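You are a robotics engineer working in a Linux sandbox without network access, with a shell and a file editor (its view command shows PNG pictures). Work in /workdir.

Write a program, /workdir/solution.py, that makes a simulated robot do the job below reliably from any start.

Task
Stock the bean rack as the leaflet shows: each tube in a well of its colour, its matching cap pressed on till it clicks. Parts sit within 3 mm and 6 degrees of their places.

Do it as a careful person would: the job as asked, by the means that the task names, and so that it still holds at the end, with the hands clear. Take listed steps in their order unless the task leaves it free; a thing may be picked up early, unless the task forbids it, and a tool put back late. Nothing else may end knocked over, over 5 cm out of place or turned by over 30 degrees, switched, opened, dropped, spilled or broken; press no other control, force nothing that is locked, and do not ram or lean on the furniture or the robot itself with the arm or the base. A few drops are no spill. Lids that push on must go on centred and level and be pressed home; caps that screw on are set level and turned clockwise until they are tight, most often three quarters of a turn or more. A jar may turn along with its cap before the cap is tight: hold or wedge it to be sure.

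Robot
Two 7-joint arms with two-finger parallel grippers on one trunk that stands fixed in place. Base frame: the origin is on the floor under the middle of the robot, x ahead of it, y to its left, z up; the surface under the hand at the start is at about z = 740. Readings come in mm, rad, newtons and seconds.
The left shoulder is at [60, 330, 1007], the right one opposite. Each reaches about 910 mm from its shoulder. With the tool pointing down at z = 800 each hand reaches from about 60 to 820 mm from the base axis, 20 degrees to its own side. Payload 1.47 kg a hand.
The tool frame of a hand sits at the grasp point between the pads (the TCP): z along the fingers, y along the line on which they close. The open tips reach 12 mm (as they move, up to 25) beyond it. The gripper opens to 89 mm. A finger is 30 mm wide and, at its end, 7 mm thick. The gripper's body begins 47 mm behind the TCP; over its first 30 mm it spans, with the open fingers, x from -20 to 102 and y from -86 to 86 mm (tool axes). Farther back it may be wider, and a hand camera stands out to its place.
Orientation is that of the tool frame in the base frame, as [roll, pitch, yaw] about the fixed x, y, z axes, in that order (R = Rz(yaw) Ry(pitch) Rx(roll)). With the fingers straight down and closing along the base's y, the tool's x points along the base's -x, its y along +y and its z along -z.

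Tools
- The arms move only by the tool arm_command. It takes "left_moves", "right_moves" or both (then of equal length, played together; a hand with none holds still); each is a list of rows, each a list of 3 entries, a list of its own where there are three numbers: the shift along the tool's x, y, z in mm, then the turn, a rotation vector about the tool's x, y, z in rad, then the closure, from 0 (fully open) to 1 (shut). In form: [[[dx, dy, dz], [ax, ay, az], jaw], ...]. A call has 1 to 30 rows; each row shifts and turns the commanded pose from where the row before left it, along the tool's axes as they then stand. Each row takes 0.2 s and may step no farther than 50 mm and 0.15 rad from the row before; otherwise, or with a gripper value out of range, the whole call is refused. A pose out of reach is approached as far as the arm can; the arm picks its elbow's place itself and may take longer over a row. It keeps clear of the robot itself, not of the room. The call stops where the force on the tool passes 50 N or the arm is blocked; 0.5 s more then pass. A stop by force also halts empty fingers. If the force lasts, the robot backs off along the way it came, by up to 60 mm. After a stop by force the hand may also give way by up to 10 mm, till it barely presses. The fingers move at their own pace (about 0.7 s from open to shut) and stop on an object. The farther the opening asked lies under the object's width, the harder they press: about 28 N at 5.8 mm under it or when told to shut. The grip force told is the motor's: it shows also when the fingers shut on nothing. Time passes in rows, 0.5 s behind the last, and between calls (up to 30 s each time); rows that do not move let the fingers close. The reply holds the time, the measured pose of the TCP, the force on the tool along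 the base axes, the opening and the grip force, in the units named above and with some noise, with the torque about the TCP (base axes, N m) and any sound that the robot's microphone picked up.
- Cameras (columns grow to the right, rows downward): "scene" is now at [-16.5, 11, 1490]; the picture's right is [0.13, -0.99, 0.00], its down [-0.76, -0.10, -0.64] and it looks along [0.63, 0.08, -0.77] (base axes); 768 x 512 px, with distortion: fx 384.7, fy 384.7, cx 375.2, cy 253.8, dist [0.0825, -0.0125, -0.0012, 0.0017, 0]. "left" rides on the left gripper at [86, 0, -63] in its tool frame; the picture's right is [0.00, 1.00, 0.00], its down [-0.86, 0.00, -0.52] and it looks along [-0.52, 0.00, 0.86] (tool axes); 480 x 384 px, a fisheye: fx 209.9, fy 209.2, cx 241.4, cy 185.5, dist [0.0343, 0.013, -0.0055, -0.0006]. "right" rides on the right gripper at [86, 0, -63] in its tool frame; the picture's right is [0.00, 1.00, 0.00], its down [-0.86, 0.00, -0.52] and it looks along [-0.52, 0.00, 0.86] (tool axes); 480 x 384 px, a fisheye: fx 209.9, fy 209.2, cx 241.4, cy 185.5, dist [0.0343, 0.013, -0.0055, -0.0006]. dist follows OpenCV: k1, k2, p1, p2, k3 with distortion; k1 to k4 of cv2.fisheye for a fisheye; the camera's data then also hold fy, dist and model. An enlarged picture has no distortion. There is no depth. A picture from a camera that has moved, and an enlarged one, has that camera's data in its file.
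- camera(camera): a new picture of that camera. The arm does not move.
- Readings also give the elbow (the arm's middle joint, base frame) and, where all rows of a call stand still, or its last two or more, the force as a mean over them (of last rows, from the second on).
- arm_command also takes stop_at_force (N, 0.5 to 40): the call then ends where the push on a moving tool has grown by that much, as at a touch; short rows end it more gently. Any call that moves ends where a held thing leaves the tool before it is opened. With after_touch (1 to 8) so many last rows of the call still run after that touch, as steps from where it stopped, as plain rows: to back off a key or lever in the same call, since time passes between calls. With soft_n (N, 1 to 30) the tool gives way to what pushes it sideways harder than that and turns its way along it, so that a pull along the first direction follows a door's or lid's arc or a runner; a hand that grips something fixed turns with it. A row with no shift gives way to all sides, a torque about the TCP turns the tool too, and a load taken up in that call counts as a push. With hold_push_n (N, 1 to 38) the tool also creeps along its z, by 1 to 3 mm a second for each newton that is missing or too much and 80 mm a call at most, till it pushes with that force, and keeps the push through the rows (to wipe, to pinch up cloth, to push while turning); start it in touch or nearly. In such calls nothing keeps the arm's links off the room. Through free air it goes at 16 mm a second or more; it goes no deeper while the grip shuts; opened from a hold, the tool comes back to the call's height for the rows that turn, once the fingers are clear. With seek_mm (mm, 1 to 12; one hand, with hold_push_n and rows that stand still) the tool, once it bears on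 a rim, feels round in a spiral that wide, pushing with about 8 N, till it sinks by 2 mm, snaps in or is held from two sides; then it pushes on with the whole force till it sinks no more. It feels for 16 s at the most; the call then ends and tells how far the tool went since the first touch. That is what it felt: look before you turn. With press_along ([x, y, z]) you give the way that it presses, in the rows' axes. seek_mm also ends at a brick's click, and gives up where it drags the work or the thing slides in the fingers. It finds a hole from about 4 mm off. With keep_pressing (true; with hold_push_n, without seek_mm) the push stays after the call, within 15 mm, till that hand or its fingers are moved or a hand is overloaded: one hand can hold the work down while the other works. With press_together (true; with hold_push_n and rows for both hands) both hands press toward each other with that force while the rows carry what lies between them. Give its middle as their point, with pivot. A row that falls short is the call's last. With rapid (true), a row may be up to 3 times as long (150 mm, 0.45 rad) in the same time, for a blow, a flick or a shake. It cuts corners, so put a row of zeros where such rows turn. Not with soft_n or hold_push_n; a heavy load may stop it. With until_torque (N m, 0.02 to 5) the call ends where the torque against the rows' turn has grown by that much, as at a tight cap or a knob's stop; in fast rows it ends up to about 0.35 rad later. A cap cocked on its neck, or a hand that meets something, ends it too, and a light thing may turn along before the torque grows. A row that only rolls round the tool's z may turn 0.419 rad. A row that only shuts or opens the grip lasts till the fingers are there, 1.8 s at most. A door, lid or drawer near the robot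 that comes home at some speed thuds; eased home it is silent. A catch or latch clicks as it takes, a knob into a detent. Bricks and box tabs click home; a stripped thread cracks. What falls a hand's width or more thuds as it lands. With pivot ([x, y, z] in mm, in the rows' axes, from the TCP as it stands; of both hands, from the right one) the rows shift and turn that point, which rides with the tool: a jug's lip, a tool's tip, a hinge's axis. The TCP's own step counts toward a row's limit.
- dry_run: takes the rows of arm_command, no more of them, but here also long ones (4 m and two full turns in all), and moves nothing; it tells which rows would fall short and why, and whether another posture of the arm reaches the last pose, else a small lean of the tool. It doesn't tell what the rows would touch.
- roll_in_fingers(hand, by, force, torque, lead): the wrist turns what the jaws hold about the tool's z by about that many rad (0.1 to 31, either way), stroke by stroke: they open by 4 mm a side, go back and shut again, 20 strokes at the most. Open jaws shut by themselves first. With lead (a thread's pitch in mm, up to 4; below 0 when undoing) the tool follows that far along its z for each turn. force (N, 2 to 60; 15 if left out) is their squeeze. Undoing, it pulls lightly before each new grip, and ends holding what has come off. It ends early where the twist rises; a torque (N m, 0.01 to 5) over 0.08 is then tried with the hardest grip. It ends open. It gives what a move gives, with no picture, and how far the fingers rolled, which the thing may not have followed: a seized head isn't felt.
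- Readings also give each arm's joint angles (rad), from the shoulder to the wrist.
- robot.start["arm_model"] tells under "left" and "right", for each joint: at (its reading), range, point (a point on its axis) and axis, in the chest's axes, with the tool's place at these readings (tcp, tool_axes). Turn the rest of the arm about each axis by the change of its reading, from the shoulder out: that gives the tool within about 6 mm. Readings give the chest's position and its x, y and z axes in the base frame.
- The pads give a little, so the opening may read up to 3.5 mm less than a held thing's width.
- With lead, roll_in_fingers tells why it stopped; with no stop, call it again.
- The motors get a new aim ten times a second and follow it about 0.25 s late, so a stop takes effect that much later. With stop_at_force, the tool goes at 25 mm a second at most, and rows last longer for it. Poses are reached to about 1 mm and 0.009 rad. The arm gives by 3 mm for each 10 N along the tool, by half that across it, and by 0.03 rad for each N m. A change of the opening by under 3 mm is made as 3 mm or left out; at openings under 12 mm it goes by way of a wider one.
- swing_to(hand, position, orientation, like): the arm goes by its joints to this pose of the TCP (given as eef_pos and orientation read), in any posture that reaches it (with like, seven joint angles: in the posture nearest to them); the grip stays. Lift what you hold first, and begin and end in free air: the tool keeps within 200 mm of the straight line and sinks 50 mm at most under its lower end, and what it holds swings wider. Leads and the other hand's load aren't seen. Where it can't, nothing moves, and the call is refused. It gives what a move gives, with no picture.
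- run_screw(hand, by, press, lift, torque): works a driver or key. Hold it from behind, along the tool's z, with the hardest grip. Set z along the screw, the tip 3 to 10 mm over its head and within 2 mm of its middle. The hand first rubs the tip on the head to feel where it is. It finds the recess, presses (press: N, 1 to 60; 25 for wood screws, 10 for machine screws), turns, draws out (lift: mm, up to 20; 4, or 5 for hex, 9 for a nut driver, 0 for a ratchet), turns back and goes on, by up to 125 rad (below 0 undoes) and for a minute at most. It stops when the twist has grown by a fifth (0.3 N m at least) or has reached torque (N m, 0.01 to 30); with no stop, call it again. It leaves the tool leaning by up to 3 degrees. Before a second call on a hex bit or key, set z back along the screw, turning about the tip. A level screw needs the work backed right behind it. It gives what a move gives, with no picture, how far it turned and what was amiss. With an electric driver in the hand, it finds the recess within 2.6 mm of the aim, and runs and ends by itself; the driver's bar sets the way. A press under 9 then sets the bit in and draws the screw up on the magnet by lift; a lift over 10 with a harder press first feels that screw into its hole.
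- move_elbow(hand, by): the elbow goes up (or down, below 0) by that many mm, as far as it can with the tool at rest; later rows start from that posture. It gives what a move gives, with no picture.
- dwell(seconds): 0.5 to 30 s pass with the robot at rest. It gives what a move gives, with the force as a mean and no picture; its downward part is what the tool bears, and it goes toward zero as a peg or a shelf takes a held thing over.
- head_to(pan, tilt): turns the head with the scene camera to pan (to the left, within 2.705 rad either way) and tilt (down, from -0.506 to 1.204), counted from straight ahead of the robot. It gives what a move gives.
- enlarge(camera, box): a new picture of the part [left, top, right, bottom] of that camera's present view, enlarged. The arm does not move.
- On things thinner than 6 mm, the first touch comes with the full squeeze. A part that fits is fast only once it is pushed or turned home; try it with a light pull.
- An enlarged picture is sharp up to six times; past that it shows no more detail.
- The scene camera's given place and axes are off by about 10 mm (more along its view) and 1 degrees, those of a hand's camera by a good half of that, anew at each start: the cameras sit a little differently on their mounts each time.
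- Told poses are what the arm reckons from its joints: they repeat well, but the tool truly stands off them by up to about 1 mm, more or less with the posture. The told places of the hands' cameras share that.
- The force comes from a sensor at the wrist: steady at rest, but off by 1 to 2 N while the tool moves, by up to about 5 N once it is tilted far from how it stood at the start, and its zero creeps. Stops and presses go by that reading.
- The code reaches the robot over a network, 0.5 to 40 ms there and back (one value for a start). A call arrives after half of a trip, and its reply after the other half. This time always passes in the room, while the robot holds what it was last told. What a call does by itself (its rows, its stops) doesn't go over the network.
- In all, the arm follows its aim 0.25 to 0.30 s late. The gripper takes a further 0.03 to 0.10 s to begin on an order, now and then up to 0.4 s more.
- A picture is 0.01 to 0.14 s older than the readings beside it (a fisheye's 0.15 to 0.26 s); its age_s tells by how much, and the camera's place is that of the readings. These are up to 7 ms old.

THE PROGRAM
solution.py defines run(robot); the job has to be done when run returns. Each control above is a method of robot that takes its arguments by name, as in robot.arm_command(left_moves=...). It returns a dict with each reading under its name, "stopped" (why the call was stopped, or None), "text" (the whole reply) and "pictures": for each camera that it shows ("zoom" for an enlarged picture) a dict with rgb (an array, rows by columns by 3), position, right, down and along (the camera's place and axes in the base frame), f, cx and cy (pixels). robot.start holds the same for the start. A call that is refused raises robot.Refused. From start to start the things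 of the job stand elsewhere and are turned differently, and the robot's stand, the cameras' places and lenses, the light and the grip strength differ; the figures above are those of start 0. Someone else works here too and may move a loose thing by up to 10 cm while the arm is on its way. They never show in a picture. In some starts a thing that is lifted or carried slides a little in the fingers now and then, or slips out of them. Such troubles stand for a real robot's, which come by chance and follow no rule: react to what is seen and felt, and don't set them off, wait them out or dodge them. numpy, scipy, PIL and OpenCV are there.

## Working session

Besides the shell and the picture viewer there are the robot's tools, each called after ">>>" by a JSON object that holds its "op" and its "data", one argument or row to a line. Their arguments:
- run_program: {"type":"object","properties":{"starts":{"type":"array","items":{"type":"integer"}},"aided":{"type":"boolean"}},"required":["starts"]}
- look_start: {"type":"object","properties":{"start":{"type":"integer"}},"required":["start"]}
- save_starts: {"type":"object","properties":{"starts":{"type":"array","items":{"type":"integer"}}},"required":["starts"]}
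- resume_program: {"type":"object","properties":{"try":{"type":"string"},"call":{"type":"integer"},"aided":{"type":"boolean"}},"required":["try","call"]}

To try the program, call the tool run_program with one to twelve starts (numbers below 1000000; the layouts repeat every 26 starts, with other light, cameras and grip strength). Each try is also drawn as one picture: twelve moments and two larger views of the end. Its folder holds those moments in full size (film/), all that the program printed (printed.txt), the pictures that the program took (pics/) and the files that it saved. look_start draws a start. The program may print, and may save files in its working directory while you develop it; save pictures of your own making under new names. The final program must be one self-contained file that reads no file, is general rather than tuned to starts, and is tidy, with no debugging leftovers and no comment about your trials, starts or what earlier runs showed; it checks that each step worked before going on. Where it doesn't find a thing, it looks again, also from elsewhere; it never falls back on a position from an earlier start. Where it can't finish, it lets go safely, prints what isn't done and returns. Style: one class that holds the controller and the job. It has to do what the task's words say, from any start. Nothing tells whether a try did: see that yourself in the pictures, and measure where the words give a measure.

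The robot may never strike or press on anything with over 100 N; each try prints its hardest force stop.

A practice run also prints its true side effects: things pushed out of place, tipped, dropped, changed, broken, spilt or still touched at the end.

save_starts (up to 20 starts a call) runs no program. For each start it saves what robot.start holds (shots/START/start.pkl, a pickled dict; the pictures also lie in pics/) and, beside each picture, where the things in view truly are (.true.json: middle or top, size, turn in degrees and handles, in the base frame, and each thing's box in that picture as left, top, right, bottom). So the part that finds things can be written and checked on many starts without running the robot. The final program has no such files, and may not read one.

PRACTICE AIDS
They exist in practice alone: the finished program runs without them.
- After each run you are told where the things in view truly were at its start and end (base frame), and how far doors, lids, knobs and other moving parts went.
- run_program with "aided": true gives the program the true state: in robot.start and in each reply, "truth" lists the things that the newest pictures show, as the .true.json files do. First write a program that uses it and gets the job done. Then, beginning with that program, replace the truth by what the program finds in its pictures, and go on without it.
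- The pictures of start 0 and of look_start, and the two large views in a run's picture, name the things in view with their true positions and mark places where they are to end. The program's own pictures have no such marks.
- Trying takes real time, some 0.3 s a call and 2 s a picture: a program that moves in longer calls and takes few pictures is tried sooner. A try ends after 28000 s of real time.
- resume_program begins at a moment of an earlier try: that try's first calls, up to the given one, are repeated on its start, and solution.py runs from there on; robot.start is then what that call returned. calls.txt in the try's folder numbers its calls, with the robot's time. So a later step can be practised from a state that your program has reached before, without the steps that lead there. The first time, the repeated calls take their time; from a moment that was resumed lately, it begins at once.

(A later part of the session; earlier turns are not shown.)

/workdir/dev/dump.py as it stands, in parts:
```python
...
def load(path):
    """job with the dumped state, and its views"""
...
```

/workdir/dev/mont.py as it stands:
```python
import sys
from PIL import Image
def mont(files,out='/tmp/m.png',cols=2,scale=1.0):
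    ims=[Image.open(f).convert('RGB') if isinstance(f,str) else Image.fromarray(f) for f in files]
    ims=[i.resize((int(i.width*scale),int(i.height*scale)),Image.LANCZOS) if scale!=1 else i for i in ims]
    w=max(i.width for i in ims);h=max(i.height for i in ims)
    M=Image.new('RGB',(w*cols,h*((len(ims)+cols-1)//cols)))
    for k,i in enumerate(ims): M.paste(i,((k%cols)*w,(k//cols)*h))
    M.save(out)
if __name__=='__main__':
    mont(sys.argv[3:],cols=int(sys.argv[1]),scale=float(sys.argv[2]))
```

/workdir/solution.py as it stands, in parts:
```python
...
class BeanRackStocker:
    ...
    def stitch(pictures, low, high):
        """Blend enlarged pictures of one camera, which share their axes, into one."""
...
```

>>> {"op": "run_program", "data": {
  "starts": [118,123,124,126,127,129]
}}

```text
start 118: the program ran to its end; ended at 1714 s after 1490 calls; force stops 0; side effects: none; picture: runs/044_start118/film.png
truly, at the start (base frame, mm): tube rack middle [640.0, 124.0, 763.0], turned 26.0 degrees; bean tube middle [625.0, 498.0, 799.0], turned 63.0 degrees; bean tube middle [482.0, 398.0, 755.0], turned 92.0 degrees; bean tube middle [599.0, 445.0, 799.0], turned -89.0 degrees; bean tube middle [482.0, 458.0, 755.0], turned -90.0 degrees; bean tube middle [688.0, 450.0, 799.0], turned -126.0 degrees; bean tube middle [678.0, 579.0, 755.0], turned 1.0 degrees; bean tube middle [497.0, 502.0, 755.0], turned 92.0 degrees; dosing funnel middle [492.0, -217.0, 763.0], turned -96.0 degrees; bean mister middle [560.0, 339.0, 796.0], turned -124.0 degrees; tube cap middle [764.0, -187.0, 758.0], turned 64.0 degrees; tube cap middle [659.0, -81.0, 758.0], turned 114.0 degrees; tube cap middle [657.0, -242.0, 758.0], turned -91.0 degrees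; tube cap middle [567.0, -285.0, 757.0], turned 167.0 degrees; tube cap middle [592.0, -76.0, 758.0], turned 53.0 degrees; tube cap middle [748.0, -87.0, 758.0], turned 8.0 degrees
truly, at the end (base frame, mm): tube rack middle [640.0, 124.0, 763.0], turned 26.0 degrees; bean tube middle [555.0, 113.0, 817.0], turned 16.0 degrees; bean tube middle [604.0, 136.0, 817.0], turned 12.0 degrees; bean tube middle [652.0, 160.0, 817.0], turned -119.0 degrees; bean tube middle [652.0, 99.0, 799.0], turned -101.0 degrees; bean tube middle [603.0, 74.0, 799.0], turned 172.0 degrees; bean tube middle [700.0, 184.0, 817.0], turned 153.0 degrees; bean tube middle [701.0, 122.0, 799.0], turned 66.0 degrees; dosing funnel middle [749.0, 146.0, 773.0], turned -32.0 degrees; bean mister middle [556.0, 51.0, 796.0], turned -78.0 degrees; tube cap middle [652.0, 99.0, 844.0], turned 93.0 degrees; tube cap middle [701.0, 122.0, 844.0], turned 158.0 degrees; tube cap middle [603.0, 74.0, 844.0], turned 0.0 degrees; tube cap middle [555.0, 113.0, 862.0], turned -102.0 degrees; tube cap middle [652.0, 160.0, 862.0], turned -174.0 degrees; tube cap middle [700.0, 184.0, 862.0], turned 36.0 degrees
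Setback: the blue tube slipped out of the fingers
Setback: the red cap slipped out of the fingers
Setback: the green cap slipped out of the fingers
The rack is stocked.

start 123: the program ran to its end; ended at 1641 s after 1439 calls; force stops 0; side effects: none; picture: runs/044_start123/film.png
truly, at the start (base frame, mm): tube rack middle [577.0, 145.0, 763.0], turned -8.0 degrees; bean tube middle [712.0, 413.0, 799.0], turned 1.0 degrees; bean tube middle [778.0, 566.0, 755.0], turned -90.0 degrees; bean tube middle [599.0, 288.0, 755.0], turned 3.0 degrees; bean tube middle [444.0, 526.0, 755.0], turned -90.0 degrees; bean tube middle [660.0, 354.0, 799.0], turned -170.0 degrees; bean tube middle [547.0, 459.0, 799.0], turned 53.0 degrees; bean tube middle [655.0, 433.0, 799.0], turned 83.0 degrees; dosing funnel middle [522.0, -102.0, 773.0], turned -35.0 degrees; bean mister middle [510.0, 371.0, 796.0], turned 156.0 degrees; tube cap middle [680.0, -110.0, 758.0], turned -90.0 degrees; tube cap middle [581.0, 5.0, 757.0], turned -76.0 degrees; tube cap middle [703.0, -171.0, 758.0], turned -110.0 degrees; tube cap middle [493.0, -190.0, 756.0], turned 131.0 degrees; tube cap middle [696.0, -232.0, 754.0], turned -161.0 degrees; tube cap middle [695.0, -22.0, 758.0], turned 82.0 degrees
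truly, at the end (base frame, mm): tube rack middle [577.0, 145.0, 763.0], turned -8.0 degrees; bean tube middle [662.0, 161.0, 817.0], turned -14.0 degrees; bean tube middle [627.0, 109.0, 799.0], turned 41.0 degrees; bean tube middle [520.0, 124.0, 799.0], turned -164.0 degrees; bean tube middle [573.0, 117.0, 799.0], turned -70.0 degrees; bean tube middle [608.0, 169.0, 817.0], turned 176.0 degrees; bean tube middle [501.0, 184.0, 817.0], turned 22.0 degrees; bean tube middle [555.0, 176.0, 817.0], turned 52.0 degrees; dosing funnel middle [680.0, 102.0, 773.0], turned 4.0 degrees; bean mister middle [466.0, 132.0, 796.0], turned 169.0 degrees; tube cap middle [662.0, 161.0, 862.0], turned -14.0 degrees; tube cap middle [627.0, 109.0, 844.0], turned 12.0 degrees; tube cap middle [608.0, 169.0, 862.0], turned -70.0 degrees; tube cap middle [501.0, 184.0, 862.0], turned -178.0 degrees; tube cap middle [520.0, 124.0, 844.0], turned -55.0 degrees; tube cap middle [573.0, 117.0, 844.0], turned 110.0 degrees
Setback: the red cap is no longer where it was
The rack is stocked.

start 124: the program ran to its end; ended at 1602 s after 1385 calls; force stops 0; side effects: none; picture: runs/044_start124/film.png
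truly, at the start (base frame, mm): tube rack middle [590.0, -16.0, 763.0], turned -14.0 degrees; bean tube middle [569.0, 316.0, 799.0], turned -116.0 degrees; bean tube middle [844.0, 310.0, 755.0], turned -91.0 degrees; bean tube middle [545.0, 474.0, 755.0], turned -174.0 degrees; bean tube middle [686.0, 210.0, 799.0], turned -62.0 degrees; bean tube middle [753.0, 132.0, 755.0], turned 2.0 degrees; bean tube middle [826.0, 392.0, 755.0], turned 91.0 degrees; bean tube middle [705.0, 342.0, 799.0], turned -79.0 degrees; dosing funnel middle [506.0, -263.0, 763.0], turned -16.0 degrees; bean mister middle [604.0, 200.0, 796.0], turned -168.0 degrees; tube cap middle [730.0, -260.0, 758.0], turned -90.0 degrees; tube cap middle [687.0, -178.0, 758.0], turned -8.0 degrees; tube cap middle [638.0, -363.0, 758.0], turned -56.0 degrees; tube cap middle [541.0, -335.0, 755.0], turned 145.0 degrees; tube cap middle [780.0, -336.0, 755.0], turned -75.0 degrees; tube cap middle [777.0, -199.0, 756.0], turned -51.0 degrees
truly, at the end (base frame, mm): tube rack middle [590.0, -16.0, 763.0], turned -14.0 degrees; bean tube middle [518.0, 31.0, 817.0], turned -147.0 degrees; bean tube middle [636.0, -56.0, 799.0], turned 16.0 degrees; bean tube middle [624.0, 5.0, 817.0], turned 155.0 degrees; bean tube middle [675.0, -9.0, 817.0], turned -78.0 degrees; bean tube middle [531.0, -29.0, 799.0], turned -178.0 degrees; bean tube middle [583.0, -43.0, 799.0], turned -125.0 degrees; bean tube middle [571.0, 18.0, 817.0], turned -109.0 degrees; dosing funnel middle [687.0, -70.0, 773.0], turned -95.0 degrees; bean mister middle [479.0, -16.0, 796.0], turned -152.0 degrees; tube cap middle [675.0, -9.0, 862.0], turned -76.0 degrees; tube cap middle [636.0, -56.0, 844.0], turned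 -101.0 degrees; tube cap middle [624.0, 5.0, 862.0], turned -55.0 degrees; tube cap middle [518.0, 31.0, 862.0], turned 177.0 degrees; tube cap middle [531.0, -29.0, 844.0], turned 62.0 degrees; tube cap middle [583.0, -43.0, 844.0], turned 58.0 degrees
Setback: the blue cap is no longer where it was
The rack is stocked.

start 126: the program ran to its end; ended at 1620 s after 1446 calls; force stops 0; side effects: none; picture: runs/044_start126/film.png
truly, at the start (base frame, mm): tube rack middle [632.0, -19.0, 763.0], turned 33.0 degrees; bean tube middle [611.0, 106.0, 755.0], turned -24.0 degrees; bean tube middle [610.0, 290.0, 799.0], turned -25.0 degrees; bean tube middle [600.0, 437.0, 755.0], turned 178.0 degrees; bean tube middle [759.0, 168.0, 799.0], turned -121.0 degrees; bean tube middle [663.0, 445.0, 755.0], turned -1.0 degrees; bean tube middle [481.0, 342.0, 755.0], turned -91.0 degrees; bean tube middle [831.0, 270.0, 755.0], turned -92.0 degrees; dosing funnel middle [575.0, -351.0, 773.0], turned 46.0 degrees; bean mister middle [555.0, 281.0, 796.0], turned -122.0 degrees; tube cap middle [746.0, -273.0, 758.0], turned 56.0 degrees; tube cap middle [663.0, -224.0, 758.0], turned 7.0 degrees; tube cap middle [675.0, -371.0, 758.0], turned -80.0 degrees; tube cap middle [567.0, -427.0, 754.0], turned 84.0 degrees; tube cap middle [744.0, -359.0, 758.0], turned -80.0 degrees; tube cap middle [719.0, -217.0, 758.0], turned -80.0 degrees
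truly, at the end (base frame, mm): tube rack middle [594.0, -39.0, 763.0], turned 41.0 degrees; bean tube middle [637.0, 35.0, 817.0], turned 147.0 degrees; bean tube middle [556.0, -35.0, 817.0], turned -27.0 degrees; bean tube middle [597.0, 0.0, 817.0], turned -87.0 degrees; bean tube middle [515.0, -70.0, 817.0], turned -151.0 degrees; bean tube middle [572.0, -95.0, 799.0], turned -24.0 degrees; bean tube middle [613.0, -60.0, 799.0], turned -109.0 degrees; bean tube middle [653.0, -24.0, 799.0], turned 149.0 degrees; dosing funnel middle [694.0, 12.0, 773.0], turned 179.0 degrees; bean mister middle [531.0, -130.0, 796.0], turned 135.0 degrees; tube cap middle [613.0, -60.0, 844.0], turned 101.0 degrees; tube cap middle [653.0, -24.0, 844.0], turned 37.0 degrees; tube cap middle [597.0, 0.0, 862.0], turned -5.0 degrees; tube cap middle [515.0, -70.0, 862.0], turned 86.0 degrees; tube cap middle [572.0, -95.0, 844.0], turned -36.0 degrees; tube cap middle [637.0, 35.0, 862.0], turned -36.0 degrees
Setback: the green cap is no longer where it was
The rack is stocked.

start 127: the program ran to its end; ended at 1618 s after 1440 calls; force stops 0; side effects: none; picture: runs/044_start127/film.png
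truly, at the start (base frame, mm): tube rack middle [652.0, -61.0, 763.0], turned 23.0 degrees; bean tube middle [487.0, 348.0, 755.0], turned 90.0 degrees; bean tube middle [735.0, 367.0, 799.0], turned 24.0 degrees; bean tube middle [652.0, 442.0, 755.0], turned -178.0 degrees; bean tube middle [606.0, 254.0, 799.0], turned -100.0 degrees; bean tube middle [769.0, 203.0, 799.0], turned 116.0 degrees; bean tube middle [719.0, 84.0, 755.0], turned 3.0 degrees; bean tube middle [730.0, 260.0, 799.0], turned -90.0 degrees; dosing funnel middle [513.0, -362.0, 763.0], turned 166.0 degrees; bean mister middle [504.0, 278.0, 755.0], turned 89.0 degrees; tube cap middle [778.0, -302.0, 756.0], turned -58.0 degrees; tube cap middle [664.0, -204.0, 758.0], turned -103.0 degrees; tube cap middle [660.0, -382.0, 758.0], turned -90.0 degrees; tube cap middle [687.0, -294.0, 758.0], turned 91.0 degrees; tube cap middle [741.0, -364.0, 758.0], turned -62.0 degrees; tube cap middle [777.0, -228.0, 756.0], turned 6.0 degrees
truly, at the end (base frame, mm): tube rack middle [619.0, -80.0, 763.0], turned 6.0 degrees; bean tube middle [696.0, -43.0, 817.0], turned 72.0 degrees; bean tube middle [676.0, -101.0, 799.0], turned -109.0 degrees; bean tube middle [568.0, -113.0, 799.0], turned -10.0 degrees; bean tube middle [536.0, -60.0, 817.0], turned -132.0 degrees; bean tube middle [643.0, -49.0, 817.0], turned 115.0 degrees; bean tube middle [622.0, -107.0, 799.0], turned 141.0 degrees; bean tube middle [589.0, -55.0, 817.0], turned -105.0 degrees; dosing funnel middle [729.0, -96.0, 773.0], turned 135.0 degrees; bean mister middle [514.0, -119.0, 796.0], turned 65.0 degrees; tube cap middle [622.0, -107.0, 844.0], turned 97.0 degrees; tube cap middle [676.0, -101.0, 844.0], turned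 -88.0 degrees; tube cap middle [643.0, -49.0, 862.0], turned -78.0 degrees; tube cap middle [536.0, -60.0, 862.0], turned 135.0 degrees; tube cap middle [568.0, -113.0, 844.0], turned -19.0 degrees; tube cap middle [696.0, -43.0, 862.0], turned 114.0 degrees
The rack is stocked.

start 129: the program ran to its end; ended at 1481 s after 1356 calls; force stops 0; side effects: none; picture: runs/044_start129/film.png
truly, at the start (base frame, mm): tube rack middle [627.0, -68.0, 763.0], turned 179.0 degrees; bean tube middle [496.0, 258.0, 755.0], turned 90.0 degrees; bean tube middle [730.0, 332.0, 799.0], turned -90.0 degrees; bean tube middle [479.0, 339.0, 755.0], turned 90.0 degrees; bean tube middle [725.0, 93.0, 755.0], turned -2.0 degrees; bean tube middle [614.0, 263.0, 799.0], turned 163.0 degrees; bean tube middle [479.0, 151.0, 755.0], turned -89.0 degrees; bean tube middle [828.0, 409.0, 755.0], turned 124.0 degrees; dosing funnel middle [522.0, -298.0, 763.0], turned -29.0 degrees; bean mister middle [630.0, 216.0, 796.0], turned 93.0 degrees; tube cap middle [730.0, -310.0, 758.0], turned -90.0 degrees; tube cap middle [718.0, -373.0, 758.0], turned 121.0 degrees; tube cap middle [660.0, -382.0, 758.0], turned -90.0 degrees; tube cap middle [539.0, -406.0, 754.0], turned 145.0 degrees; tube cap middle [541.0, -192.0, 753.0], turned 84.0 degrees; tube cap middle [718.0, -220.0, 758.0], turned -51.0 degrees
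truly, at the end (base frame, mm): tube rack middle [627.0, -68.0, 763.0], turned 179.0 degrees; bean tube middle [546.0, -95.0, 817.0], turned 123.0 degrees; bean tube middle [654.0, -96.0, 817.0], turned -133.0 degrees; bean tube middle [681.0, -40.0, 799.0], turned 168.0 degrees; bean tube middle [628.0, -39.0, 799.0], turned -34.0 degrees; bean tube middle [600.0, -95.0, 817.0], turned -165.0 degrees; bean tube middle [708.0, -97.0, 817.0], turned -161.0 degrees; bean tube middle [574.0, -38.0, 799.0], turned 162.0 degrees; dosing funnel middle [520.0, -38.0, 773.0], turned 87.0 degrees; bean mister middle [736.0, -41.0, 796.0], turned 9.0 degrees; tube cap middle [628.0, -39.0, 844.0], turned -73.0 degrees; tube cap middle [574.0, -38.0, 844.0], turned 151.0 degrees; tube cap middle [681.0, -40.0, 844.0], turned -61.0 degrees; tube cap middle [708.0, -97.0, 862.0], turned -148.0 degrees; tube cap middle [600.0, -95.0, 862.0], turned 129.0 degrees; tube cap middle [546.0, -95.0, 862.0], turned -38.0 degrees
The rack is stocked.
```

View /workdir/runs/044_start118/film.png

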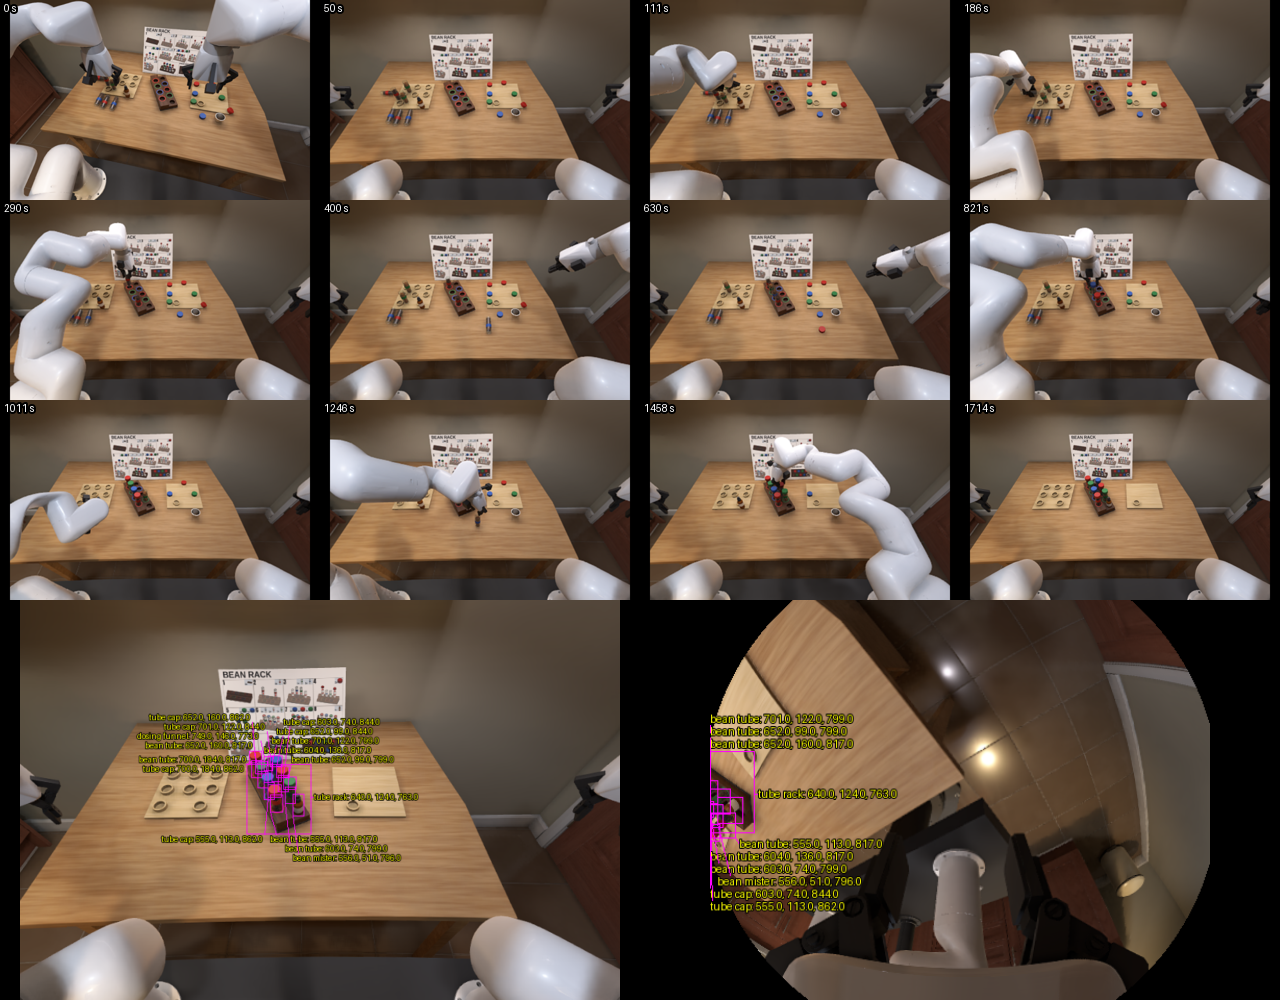

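```bash
cd /workdir/runs; ls 044_start118/film; ls 044_start118/pics | tail -12
```

```text
00_0s.png
01_50s.png
02_111s.png
03_186s.png
04_290s.png
05_400s.png
06_630s.png
07_821s.png
08_1011s.png
09_1246s.png
10_1458s.png
11_1714s.png
986_zoom.json
986_zoom.png
989_zoom.json
989_zoom.png
990_zoom.json
990_zoom.png
991_zoom.json
991_zoom.png
992_zoom.json
992_zoom.png
996_zoom.json
996_zoom.png
```

```bash
cd /workdir/dev; cat ../runs/044_start118/pics/996_zoom.json | head -c 700; cat > ends.py <<'E'
import sys,glob,json,os,numpy as np,cv2
from PIL import Image
from mont import mont
ims=[]
for d in sorted(glob.glob(f'/workdir/runs/{sys.argv[1]}_*')):
    fs=sorted(glob.glob(d+'/pics/*_zoom.png'),key=lambda f:int(os.path.basename(f).split('_')[0]))[-4:]
    t=[np.array(Image.open(f).convert('RGB').resize((260,220))) for f in fs]
    im=np.hstack([np.vstack(t[:2]),np.vstack(t[2:])]).copy()
    cv2.putText(im,d.split('_')[-1],(5,20),0,0.7,(0,255,255),2); ims.append(im)
mont(ims,out=f'/workdir/runs/ends_{sys.argv[1]}.png',cols=3)
E
python3 ends.py 044
```

```text
{"position": [493.0, -60.2, 962.2], "right": [-0.7012, -0.713, 0.0041], "down": [-0.6089, 0.6017, 0.5169], "along": [-0.371, 0.3601, -0.856], "f": 718.5, "cx": 234.8, "cy": 255.9, "age_s": 0.215}
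```

View /workdir/runs/ends_044.png

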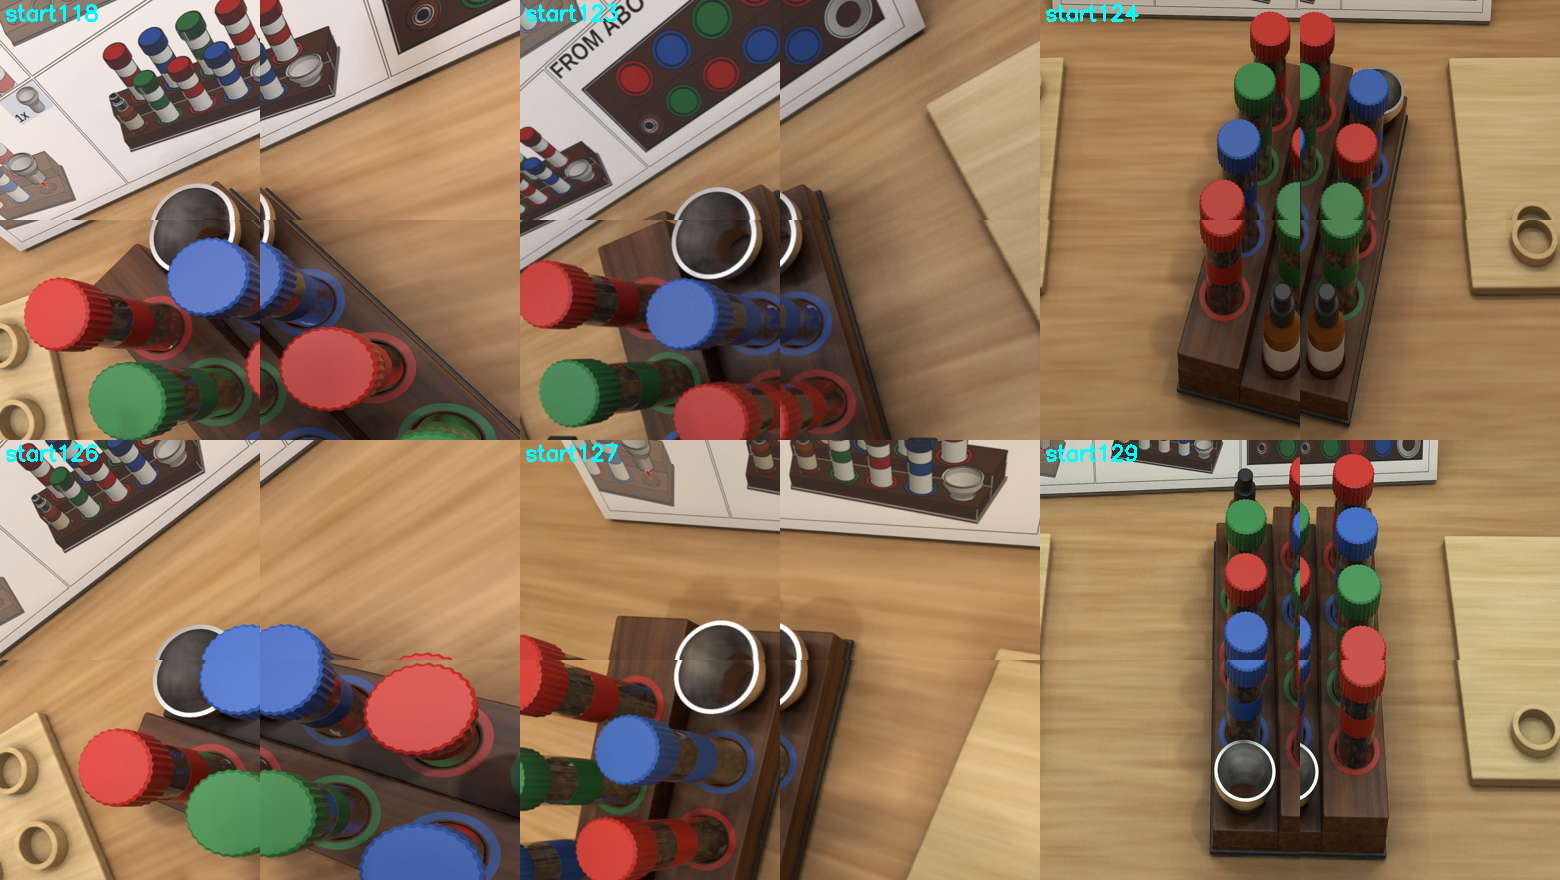

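```bash
cd /workdir/dev; cat > ends.py <<'E'
import sys,glob,json,os,numpy as np,cv2
from PIL import Image
from mont import mont
sys.path.insert(0,'/workdir'); from solution import BeanRackStocker as B
ims=[]
for d in sorted(glob.glob(f'/workdir/runs/{sys.argv[1]}_*')):
    fs=sorted(glob.glob(d+'/pics/*_zoom.json'),key=lambda f:int(os.path.basename(f).split('_')[0]))
    fs=[f for f in fs if json.load(open(f))['position'][2]>1400][-4:]
    P=[dict(json.load(open(f)),rgb=np.array(Image.open(f[:-4]+'png').convert('RGB'))) for f in fs]
    lo=np.min([[-p['cx']/p['f'],-p['cy']/p['f']] for p in P],0); hi=np.max([(np.array(p['rgb'].shape[1::-1])-[p['cx'],p['cy']])/p['f'] for p in P],0)
    im=cv2.resize(np.nan_to_num(B.stitch(P,lo,hi)['rgb']).astype(np.uint8),(520,440),interpolation=cv2.INTER_AREA)
    cv2.putText(im,d.split('_')[-1],(5,20),0,0.7,(0,255,255),2); ims.append(im)
mont(ims,out=f'/workdir/runs/ends_{sys.argv[1]}.png',cols=3)
E
python3 -B ends.py 044 && rm -rf ../runs/044*/pics; cmp ../solution.py final_v21.py && echo same
```

```text
same
```

View /workdir/runs/ends_044.png

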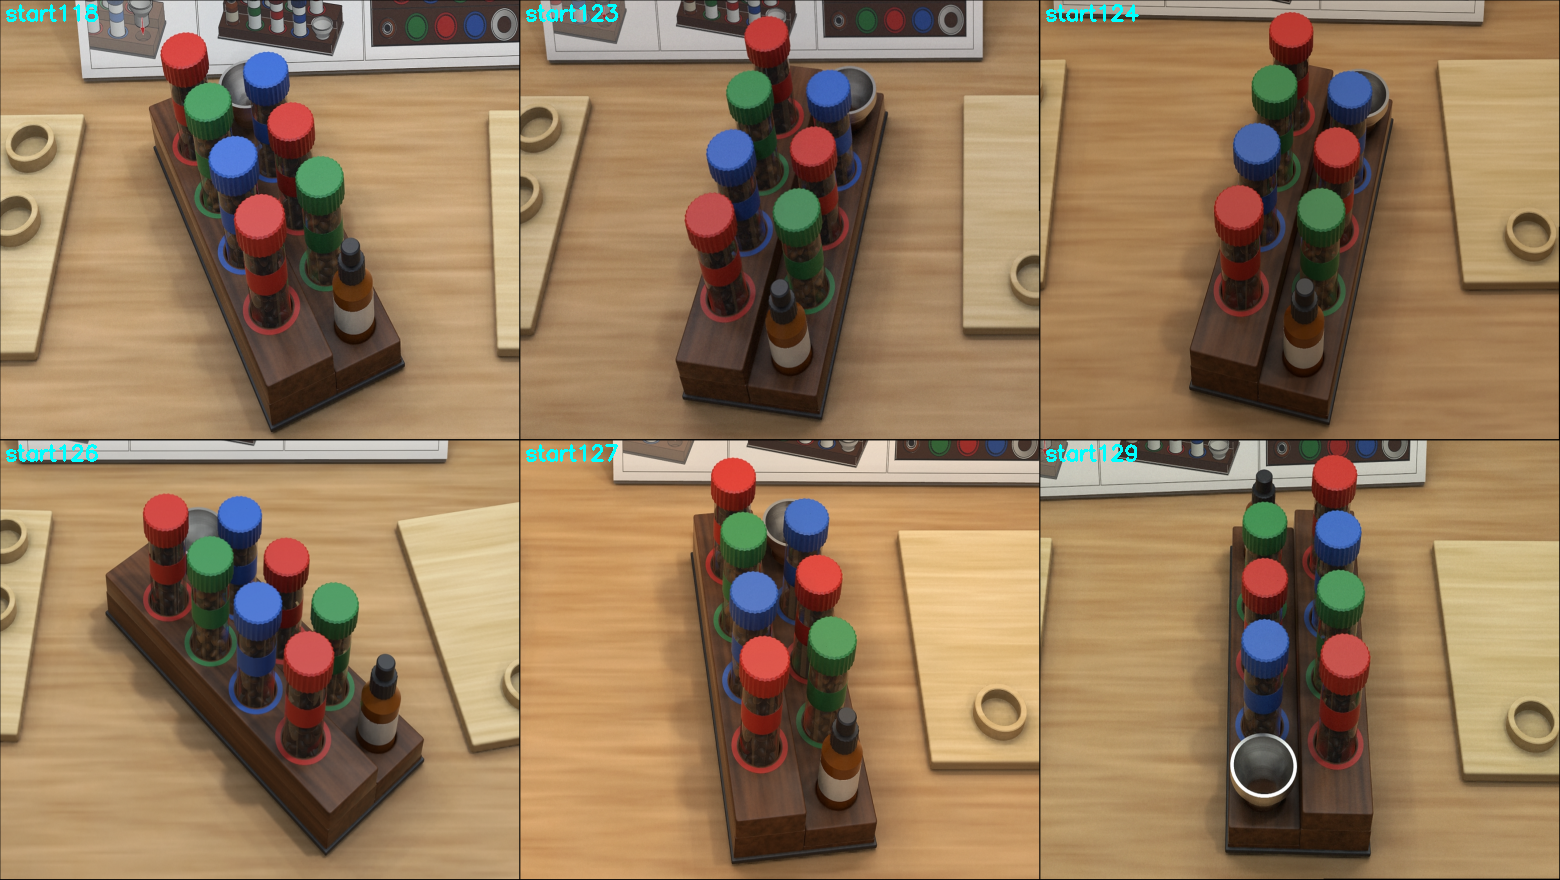

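>>> {"op": "run_program", "data": {
  "starts": [131,132,134,135,138,140]
}}

```text
start 131: the program ran to its end; ended at 1390 s after 1250 calls; force stops 0; side effects: none; picture: runs/045_start131/film.png
truly, at the start (base frame, mm): tube rack middle [599.0, 147.0, 763.0], turned 3.0 degrees; bean tube middle [631.0, 454.0, 799.0], turned -91.0 degrees; bean tube middle [677.0, 500.0, 799.0], turned 166.0 degrees; bean tube middle [462.0, 552.0, 755.0], turned -94.0 degrees; bean tube middle [724.0, 349.0, 799.0], turned 154.0 degrees; bean tube middle [602.0, 505.0, 799.0], turned 129.0 degrees; bean tube middle [722.0, 628.0, 755.0], turned 180.0 degrees; bean tube middle [543.0, 283.0, 755.0], turned 176.0 degrees; dosing funnel middle [442.0, -110.0, 763.0], turned 116.0 degrees; bean mister middle [531.0, 433.0, 796.0], turned 86.0 degrees; tube cap middle [647.0, -102.0, 758.0], turned -11.0 degrees; tube cap middle [620.0, -217.0, 758.0], turned -55.0 degrees; tube cap middle [548.0, -23.0, 758.0], turned 172.0 degrees; tube cap middle [546.0, -227.0, 756.0], turned 43.0 degrees; tube cap middle [716.0, -221.0, 754.0], turned -132.0 degrees; tube cap middle [664.0, -41.0, 758.0], turned -5.0 degrees
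truly, at the end (base frame, mm): tube rack middle [599.0, 147.0, 763.0], turned 3.0 degrees; bean tube middle [517.0, 169.0, 817.0], turned -91.0 degrees; bean tube middle [571.0, 173.0, 817.0], turned 135.0 degrees; bean tube middle [548.0, 115.0, 799.0], turned -117.0 degrees; bean tube middle [679.0, 179.0, 817.0], turned 137.0 degrees; bean tube middle [625.0, 176.0, 817.0], turned 92.0 degrees; bean tube middle [602.0, 119.0, 799.0], turned -104.0 degrees; bean tube middle [656.0, 122.0, 799.0], turned 155.0 degrees; dosing funnel middle [709.0, 126.0, 773.0], turned 150.0 degrees; bean mister middle [494.0, 112.0, 796.0], turned 101.0 degrees; tube cap middle [679.0, 179.0, 862.0], turned -12.0 degrees; tube cap middle [656.0, 122.0, 844.0], turned -115.0 degrees; tube cap middle [625.0, 176.0, 862.0], turned -98.0 degrees; tube cap middle [517.0, 169.0, 862.0], turned -133.0 degrees; tube cap middle [548.0, 115.0, 844.0], turned 29.0 degrees; tube cap middle [602.0, 119.0, 844.0], turned 9.0 degrees
The rack is stocked.

start 132: the program ran to its end; ended at 1452 s after 1294 calls; force stops 0; side effects: none; picture: runs/045_start132/film.png
truly, at the start (base frame, mm): tube rack middle [544.0, 14.0, 763.0], turned 161.0 degrees; bean tube middle [635.0, 206.0, 799.0], turned -135.0 degrees; bean tube middle [783.0, 304.0, 755.0], turned 90.0 degrees; bean tube middle [732.0, 431.0, 789.0], turned 72.0 degrees; bean tube middle [574.0, 210.0, 799.0], turned -94.0 degrees; bean tube middle [517.0, 306.0, 799.0], turned -172.0 degrees; bean tube middle [598.0, 488.0, 755.0], turned -1.0 degrees; bean tube middle [639.0, 265.0, 799.0], turned 19.0 degrees; dosing funnel middle [442.0, -258.0, 763.0], turned -149.0 degrees; bean mister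 middle [511.0, 480.0, 755.0], turned 179.0 degrees; tube cap middle [679.0, -265.0, 758.0], turned -88.0 degrees; tube cap middle [509.0, -158.0, 756.0], turned 81.0 degrees; tube cap middle [665.0, -328.0, 758.0], turned -94.0 degrees; tube cap middle [542.0, -342.0, 758.0], turned -88.0 degrees; tube cap middle [730.0, -347.0, 755.0], turned -112.0 degrees; tube cap middle [667.0, -179.0, 758.0], turned -112.0 degrees
truly, at the end (base frame, mm): tube rack middle [544.0, 14.0, 763.0], turned 161.0 degrees; bean tube middle [458.0, 15.0, 817.0], turned -121.0 degrees; bean tube middle [502.0, 59.0, 799.0], turned 62.0 degrees; bean tube middle [605.0, 23.0, 799.0], turned -34.0 degrees; bean tube middle [611.0, -39.0, 817.0], turned -109.0 degrees; bean tube middle [510.0, -3.0, 817.0], turned 158.0 degrees; bean tube middle [554.0, 41.0, 799.0], turned -130.0 degrees; bean tube middle [560.0, -21.0, 817.0], turned -11.0 degrees; dosing funnel middle [452.0, 76.0, 773.0], turned -159.0 degrees; bean mister middle [655.0, 4.0, 796.0], turned 144.0 degrees; tube cap middle [554.0, 41.0, 844.0], turned -137.0 degrees; tube cap middle [560.0, -21.0, 862.0], turned 98.0 degrees; tube cap middle [510.0, -3.0, 862.0], turned -159.0 degrees; tube cap middle [611.0, -39.0, 862.0], turned -72.0 degrees; tube cap middle [605.0, 23.0, 844.0], turned -159.0 degrees; tube cap middle [458.0, 15.0, 862.0], turned -14.0 degrees
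Setback: the blue tube slipped out of the fingers
The rack is stocked.

start 134: the program ran to its end; ended at 1390 s after 1223 calls; force stops 0; side effects: none; picture: runs/045_start134/film.png
truly, at the start (base frame, mm): tube rack middle [573.0, 0.0, 763.0], turned -179.0 degrees; bean tube middle [550.0, 247.0, 799.0], turned 135.0 degrees; bean tube middle [593.0, 62.0, 781.0], turned 77.0 degrees; bean tube middle [530.0, 319.0, 799.0], turned -113.0 degrees; bean tube middle [710.0, 177.0, 799.0], turned 83.0 degrees; bean tube middle [645.0, 272.0, 799.0], turned 139.0 degrees; bean tube middle [711.0, 118.0, 799.0], turned -141.0 degrees; bean tube middle [778.0, 234.0, 755.0], turned 88.0 degrees; dosing funnel middle [452.0, -344.0, 763.0], turned 2.0 degrees; bean mister middle [450.0, 218.0, 755.0], turned 91.0 degrees; tube cap middle [682.0, -373.0, 758.0], turned -94.0 degrees; tube cap middle [589.0, -247.0, 755.0], turned 11.0 degrees; tube cap middle [589.0, -443.0, 758.0], turned -154.0 degrees; tube cap middle [520.0, -478.0, 756.0], turned 156.0 degrees; tube cap middle [531.0, -246.0, 756.0], turned 69.0 degrees; tube cap middle [687.0, -267.0, 758.0], turned 128.0 degrees
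truly, at the end (base frame, mm): tube rack middle [573.0, 0.0, 763.0], turned -179.0 degrees; bean tube middle [655.0, -26.0, 817.0], turned 117.0 degrees; bean tube middle [601.0, -27.0, 817.0], turned -10.0 degrees; bean tube middle [547.0, -28.0, 817.0], turned -146.0 degrees; bean tube middle [493.0, -29.0, 817.0], turned 81.0 degrees; bean tube middle [627.0, 29.0, 799.0], turned 76.0 degrees; bean tube middle [574.0, 28.0, 799.0], turned 172.0 degrees; bean tube middle [519.0, 27.0, 799.0], turned -43.0 degrees; dosing funnel middle [465.0, 27.0, 773.0], turned 121.0 degrees; bean mister middle [681.0, 29.0, 796.0], turned 74.0 degrees; tube cap middle [493.0, -29.0, 862.0], turned -65.0 degrees; tube cap middle [519.0, 27.0, 844.0], turned -15.0 degrees; tube cap middle [547.0, -28.0, 862.0], turned -111.0 degrees; tube cap middle [655.0, -26.0, 862.0], turned -49.0 degrees; tube cap middle [627.0, 29.0, 844.0], turned 74.0 degrees; tube cap middle [574.0, 28.0, 844.0], turned 156.0 degrees
The rack is stocked.

start 135: the program ran to its end; ended at 1311 s after 1198 calls; force stops 0; side effects: none; picture: runs/045_start135/film.png
truly, at the start (base frame, mm): tube rack middle [656.0, -51.0, 763.0], turned -167.0 degrees; bean tube middle [546.0, 425.0, 755.0], turned -178.0 degrees; bean tube middle [710.0, 326.0, 799.0], turned -89.0 degrees; bean tube middle [557.0, 239.0, 799.0], turned 169.0 degrees; bean tube middle [750.0, 184.0, 799.0], turned 101.0 degrees; bean tube middle [644.0, 181.0, 799.0], turned -89.0 degrees; bean tube middle [622.0, 433.0, 755.0], turned 3.0 degrees; bean tube middle [712.0, 432.0, 755.0], turned 1.0 degrees; dosing funnel middle [555.0, -282.0, 773.0], turned -26.0 degrees; bean mister middle [554.0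, 92.0, 755.0], turned 2.0 degrees; tube cap middle [730.0, -313.0, 758.0], turned 79.0 degrees; tube cap middle [552.0, -206.0, 758.0], turned 139.0 degrees; tube cap middle [671.0, -407.0, 758.0], turned -144.0 degrees; tube cap middle [548.0, -400.0, 758.0], turned 114.0 degrees; tube cap middle [749.0, -377.0, 758.0], turned 48.0 degrees; tube cap middle [722.0, -242.0, 758.0], turned -94.0 degrees
truly, at the end (base frame, mm): tube rack middle [656.0, -51.0, 763.0], turned -167.0 degrees; bean tube middle [584.0, -96.0, 817.0], turned 175.0 degrees; bean tube middle [689.0, -72.0, 817.0], turned -120.0 degrees; bean tube middle [637.0, -84.0, 817.0], turned 167.0 degrees; bean tube middle [742.0, -60.0, 817.0], turned 84.0 degrees; bean tube middle [703.0, -12.0, 799.0], turned -120.0 degrees; bean tube middle [651.0, -24.0, 799.0], turned 78.0 degrees; bean tube middle [598.0, -36.0, 799.0], turned 60.0 degrees; dosing funnel middle [545.0, -48.0, 773.0], turned -80.0 degrees; bean mister middle [756.0, 1.0, 796.0], turned 83.0 degrees; tube cap middle [651.0, -24.0, 844.0], turned 108.0 degrees; tube cap middle [689.0, -72.0, 862.0], turned -134.0 degrees; tube cap middle [637.0, -84.0, 862.0], turned -102.0 degrees; tube cap middle [742.0, -60.0, 862.0], turned 113.0 degrees; tube cap middle [703.0, -12.0, 844.0], turned 93.0 degrees; tube cap middle [584.0, -96.0, 862.0], turned -80.0 degrees
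The rack is stocked.

start 138: the program ran to its end; ended at 1954 s after 1672 calls; force stops 0; side effects: none; picture: runs/045_start138/film.png
truly, at the start (base frame, mm): tube rack middle [600.0, -17.0, 763.0], turned 92.0 degrees; bean tube middle [612.0, 157.0, 799.0], turned 111.0 degrees; bean tube middle [758.0, 437.0, 755.0], turned -1.0 degrees; bean tube middle [632.0, 284.0, 799.0], turned -47.0 degrees; bean tube middle [840.0, 309.0, 755.0], turned 90.0 degrees; bean tube middle [478.0, 304.0, 755.0], turned 90.0 degrees; bean tube middle [637.0, 431.0, 755.0], turned 0.0 degrees; bean tube middle [474.0, 395.0, 755.0], turned -113.0 degrees; dosing funnel middle [493.0, -307.0, 763.0], turned 116.0 degrees; bean mister middle [560.0, 232.0, 796.0], turned 148.0 degrees; tube cap middle [585.0, -193.0, 755.0], turned 22.0 degrees; tube cap middle [756.0, -354.0, 758.0], turned 82.0 degrees; tube cap middle [677.0, -424.0, 755.0], turned 171.0 degrees; tube cap middle [673.0, -356.0, 758.0], turned 169.0 degrees; tube cap middle [742.0, -421.0, 755.0], turned -116.0 degrees; tube cap middle [771.0, -194.0, 754.0], turned -153.0 degrees
truly, at the end (base frame, mm): tube rack middle [600.0, -17.0, 763.0], turned 92.0 degrees; bean tube middle [575.0, -99.0, 817.0], turned 64.0 degrees; bean tube middle [626.0, 38.0, 799.0], turned 107.0 degrees; bean tube middle [571.0, 9.0, 817.0], turned -108.0 degrees; bean tube middle [629.0, -16.0, 799.0], turned -163.0 degrees; bean tube middle [630.0, -70.0, 799.0], turned -21.0 degrees; bean tube middle [570.0, 64.0, 817.0], turned 47.0 degrees; bean tube middle [573.0, -44.0, 817.0], turned -105.0 degrees; dosing funnel middle [624.0, 92.0, 773.0], turned -135.0 degrees; bean mister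 middle [631.0, -124.0, 796.0], turned -134.0 degrees; tube cap middle [575.0, -99.0, 862.0], turned 143.0 degrees; tube cap middle [626.0, 38.0, 844.0], turned 136.0 degrees; tube cap middle [630.0, -70.0, 844.0], turned -41.0 degrees; tube cap middle [570.0, 64.0, 862.0], turned -147.0 degrees; tube cap middle [571.0, 9.0, 862.0], turned -84.0 degrees; tube cap middle [629.0, -16.0, 844.0], turned -18.0 degrees
Setback: the red tube slipped out of the fingers
Setback: the green cap slipped out of the fingers
Setback: the mister slipped out of the fingers
The rack is stocked.

start 140: the program ran to its end; ended at 1736 s after 1520 calls; force stops 0; side effects: none; picture: runs/045_start140/film.png
truly, at the start (base frame, mm): tube rack middle [610.0, 25.0, 763.0], turned -90.0 degrees; bean tube middle [433.0, 372.0, 755.0], turned 85.0 degrees; bean tube middle [784.0, 444.0, 755.0], turned 96.0 degrees; bean tube middle [549.0, 215.0, 799.0], turned -10.0 degrees; bean tube middle [615.0, 175.0, 792.0], turned -174.0 degrees; bean tube middle [771.0, 210.0, 780.0], turned 13.0 degrees; bean tube middle [647.0, 338.0, 799.0], turned -142.0 degrees; bean tube middle [508.0, 364.0, 799.0], turned 99.0 degrees; dosing funnel middle [522.0, -261.0, 773.0], turned -130.0 degrees; bean mister middle [538.0, 260.0, 796.0], turned -90.0 degrees; tube cap middle [555.0, -156.0, 758.0], turned 54.0 degrees; tube cap middle [617.0, -257.0, 758.0], turned -111.0 degrees; tube cap middle [665.0, -377.0, 755.0], turned 50.0 degrees; tube cap middle [557.0, -363.0, 758.0], turned 70.0 degrees; tube cap middle [730.0, -362.0, 754.0], turned 136.0 degrees; tube cap middle [660.0, -172.0, 758.0], turned 57.0 degrees
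truly, at the end (base frame, mm): tube rack middle [610.0, 25.0, 763.0], turned -90.0 degrees; bean tube middle [582.0, 26.0, 799.0], turned -39.0 degrees; bean tube middle [582.0, -29.0, 799.0], turned -42.0 degrees; bean tube middle [639.0, -2.0, 817.0], turned -10.0 degrees; bean tube middle [638.0, 106.0, 817.0], turned -94.0 degrees; bean tube middle [583.0, 79.0, 799.0], turned -170.0 degrees; bean tube middle [639.0, -56.0, 817.0], turned -174.0 degrees; bean tube middle [638.0, 52.0, 817.0], turned 41.0 degrees; dosing funnel middle [582.0, -83.0, 773.0], turned -115.0 degrees; bean mister middle [582.0, 133.0, 796.0], turned -135.0 degrees; tube cap middle [639.0, -56.0, 862.0], turned 69.0 degrees; tube cap middle [582.0, -29.0, 844.0], turned -52.0 degrees; tube cap middle [583.0, 79.0, 844.0], turned -32.0 degrees; tube cap middle [638.0, 106.0, 862.0], turned 38.0 degrees; tube cap middle [639.0, -2.0, 862.0], turned -178.0 degrees; tube cap middle [582.0, 26.0, 844.0], turned 103.0 degrees
Setback: the green cap slipped out of the fingers
Setback: the green tube slipped out of the fingers
Setback: the funnel slipped out of the fingers
The rack is stocked.
```

```bash
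cd /workdir/dev; python3 -B ends.py 045; cmp ../solution.py final_v21.py && echo same; grep -c "^class " ../solution.py; cat ../runs/04[45]_*/printed.txt | sort | uniq -c; grep -l slipped ../runs/04[45]_*/printed.txt
```

```text
same
1
      1 Setback: the blue cap is no longer where it was
      2 Setback: the blue tube slipped out of the fingers
      1 Setback: the funnel slipped out of the fingers
      1 Setback: the green cap is no longer where it was
      3 Setback: the green cap slipped out of the fingers
      1 Setback: the green tube slipped out of the fingers
      1 Setback: the mister slipped out of the fingers
      1 Setback: the red cap is no longer where it was
      1 Setback: the red cap slipped out of the fingers
      1 Setback: the red tube slipped out of the fingers
     12 The rack is stocked.
../runs/044_start118/printed.txt
../runs/045_start132/printed.txt
../runs/045_start138/printed.txt
../runs/045_start140/printed.txt
```

View /workdir/runs/ends_045.png

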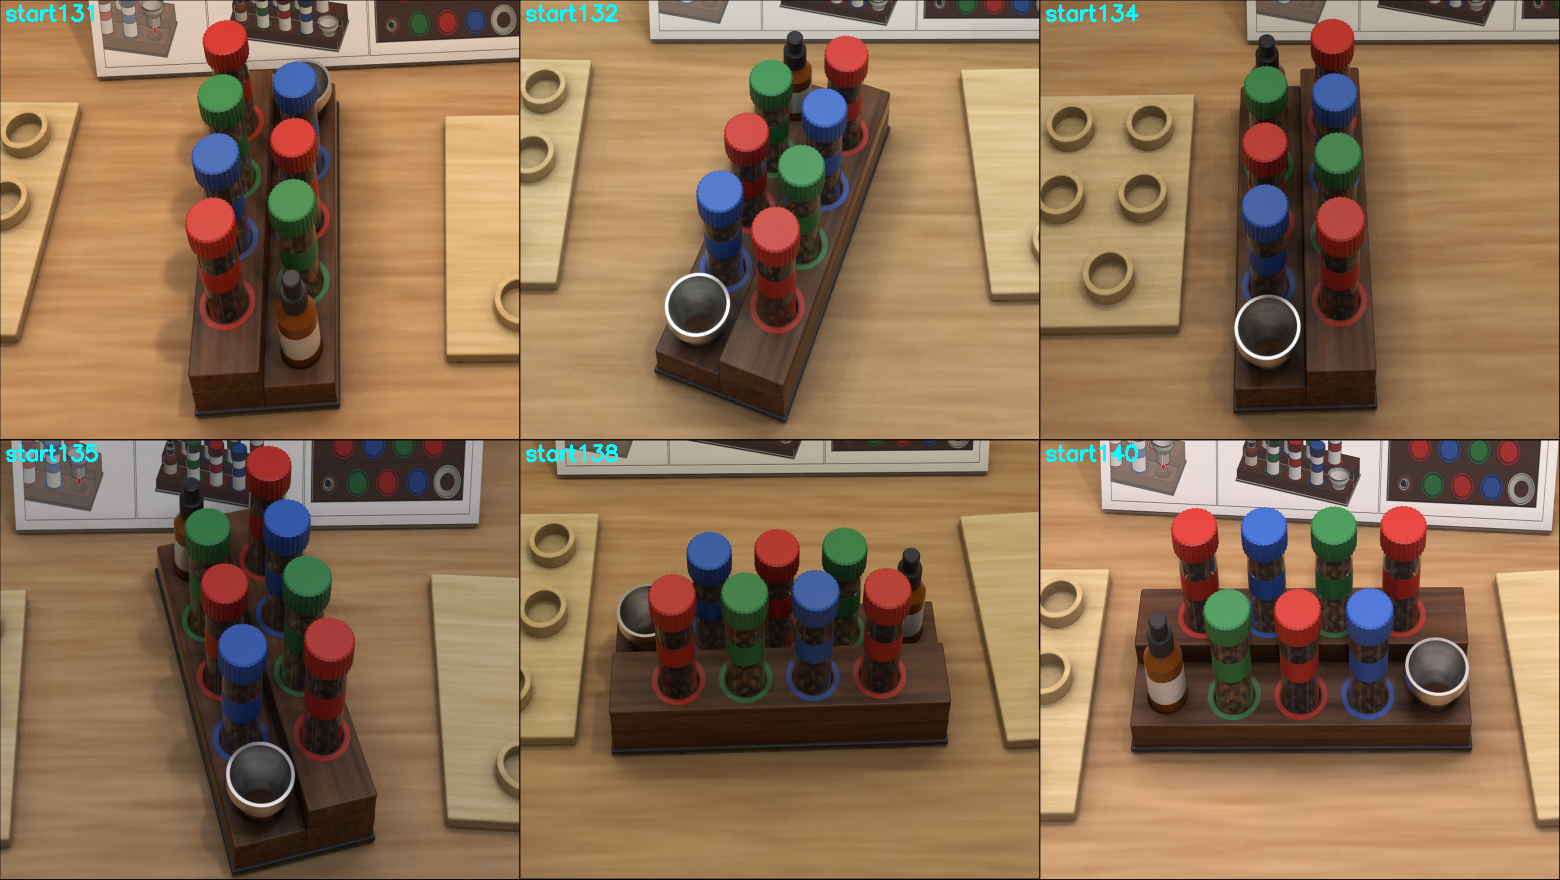

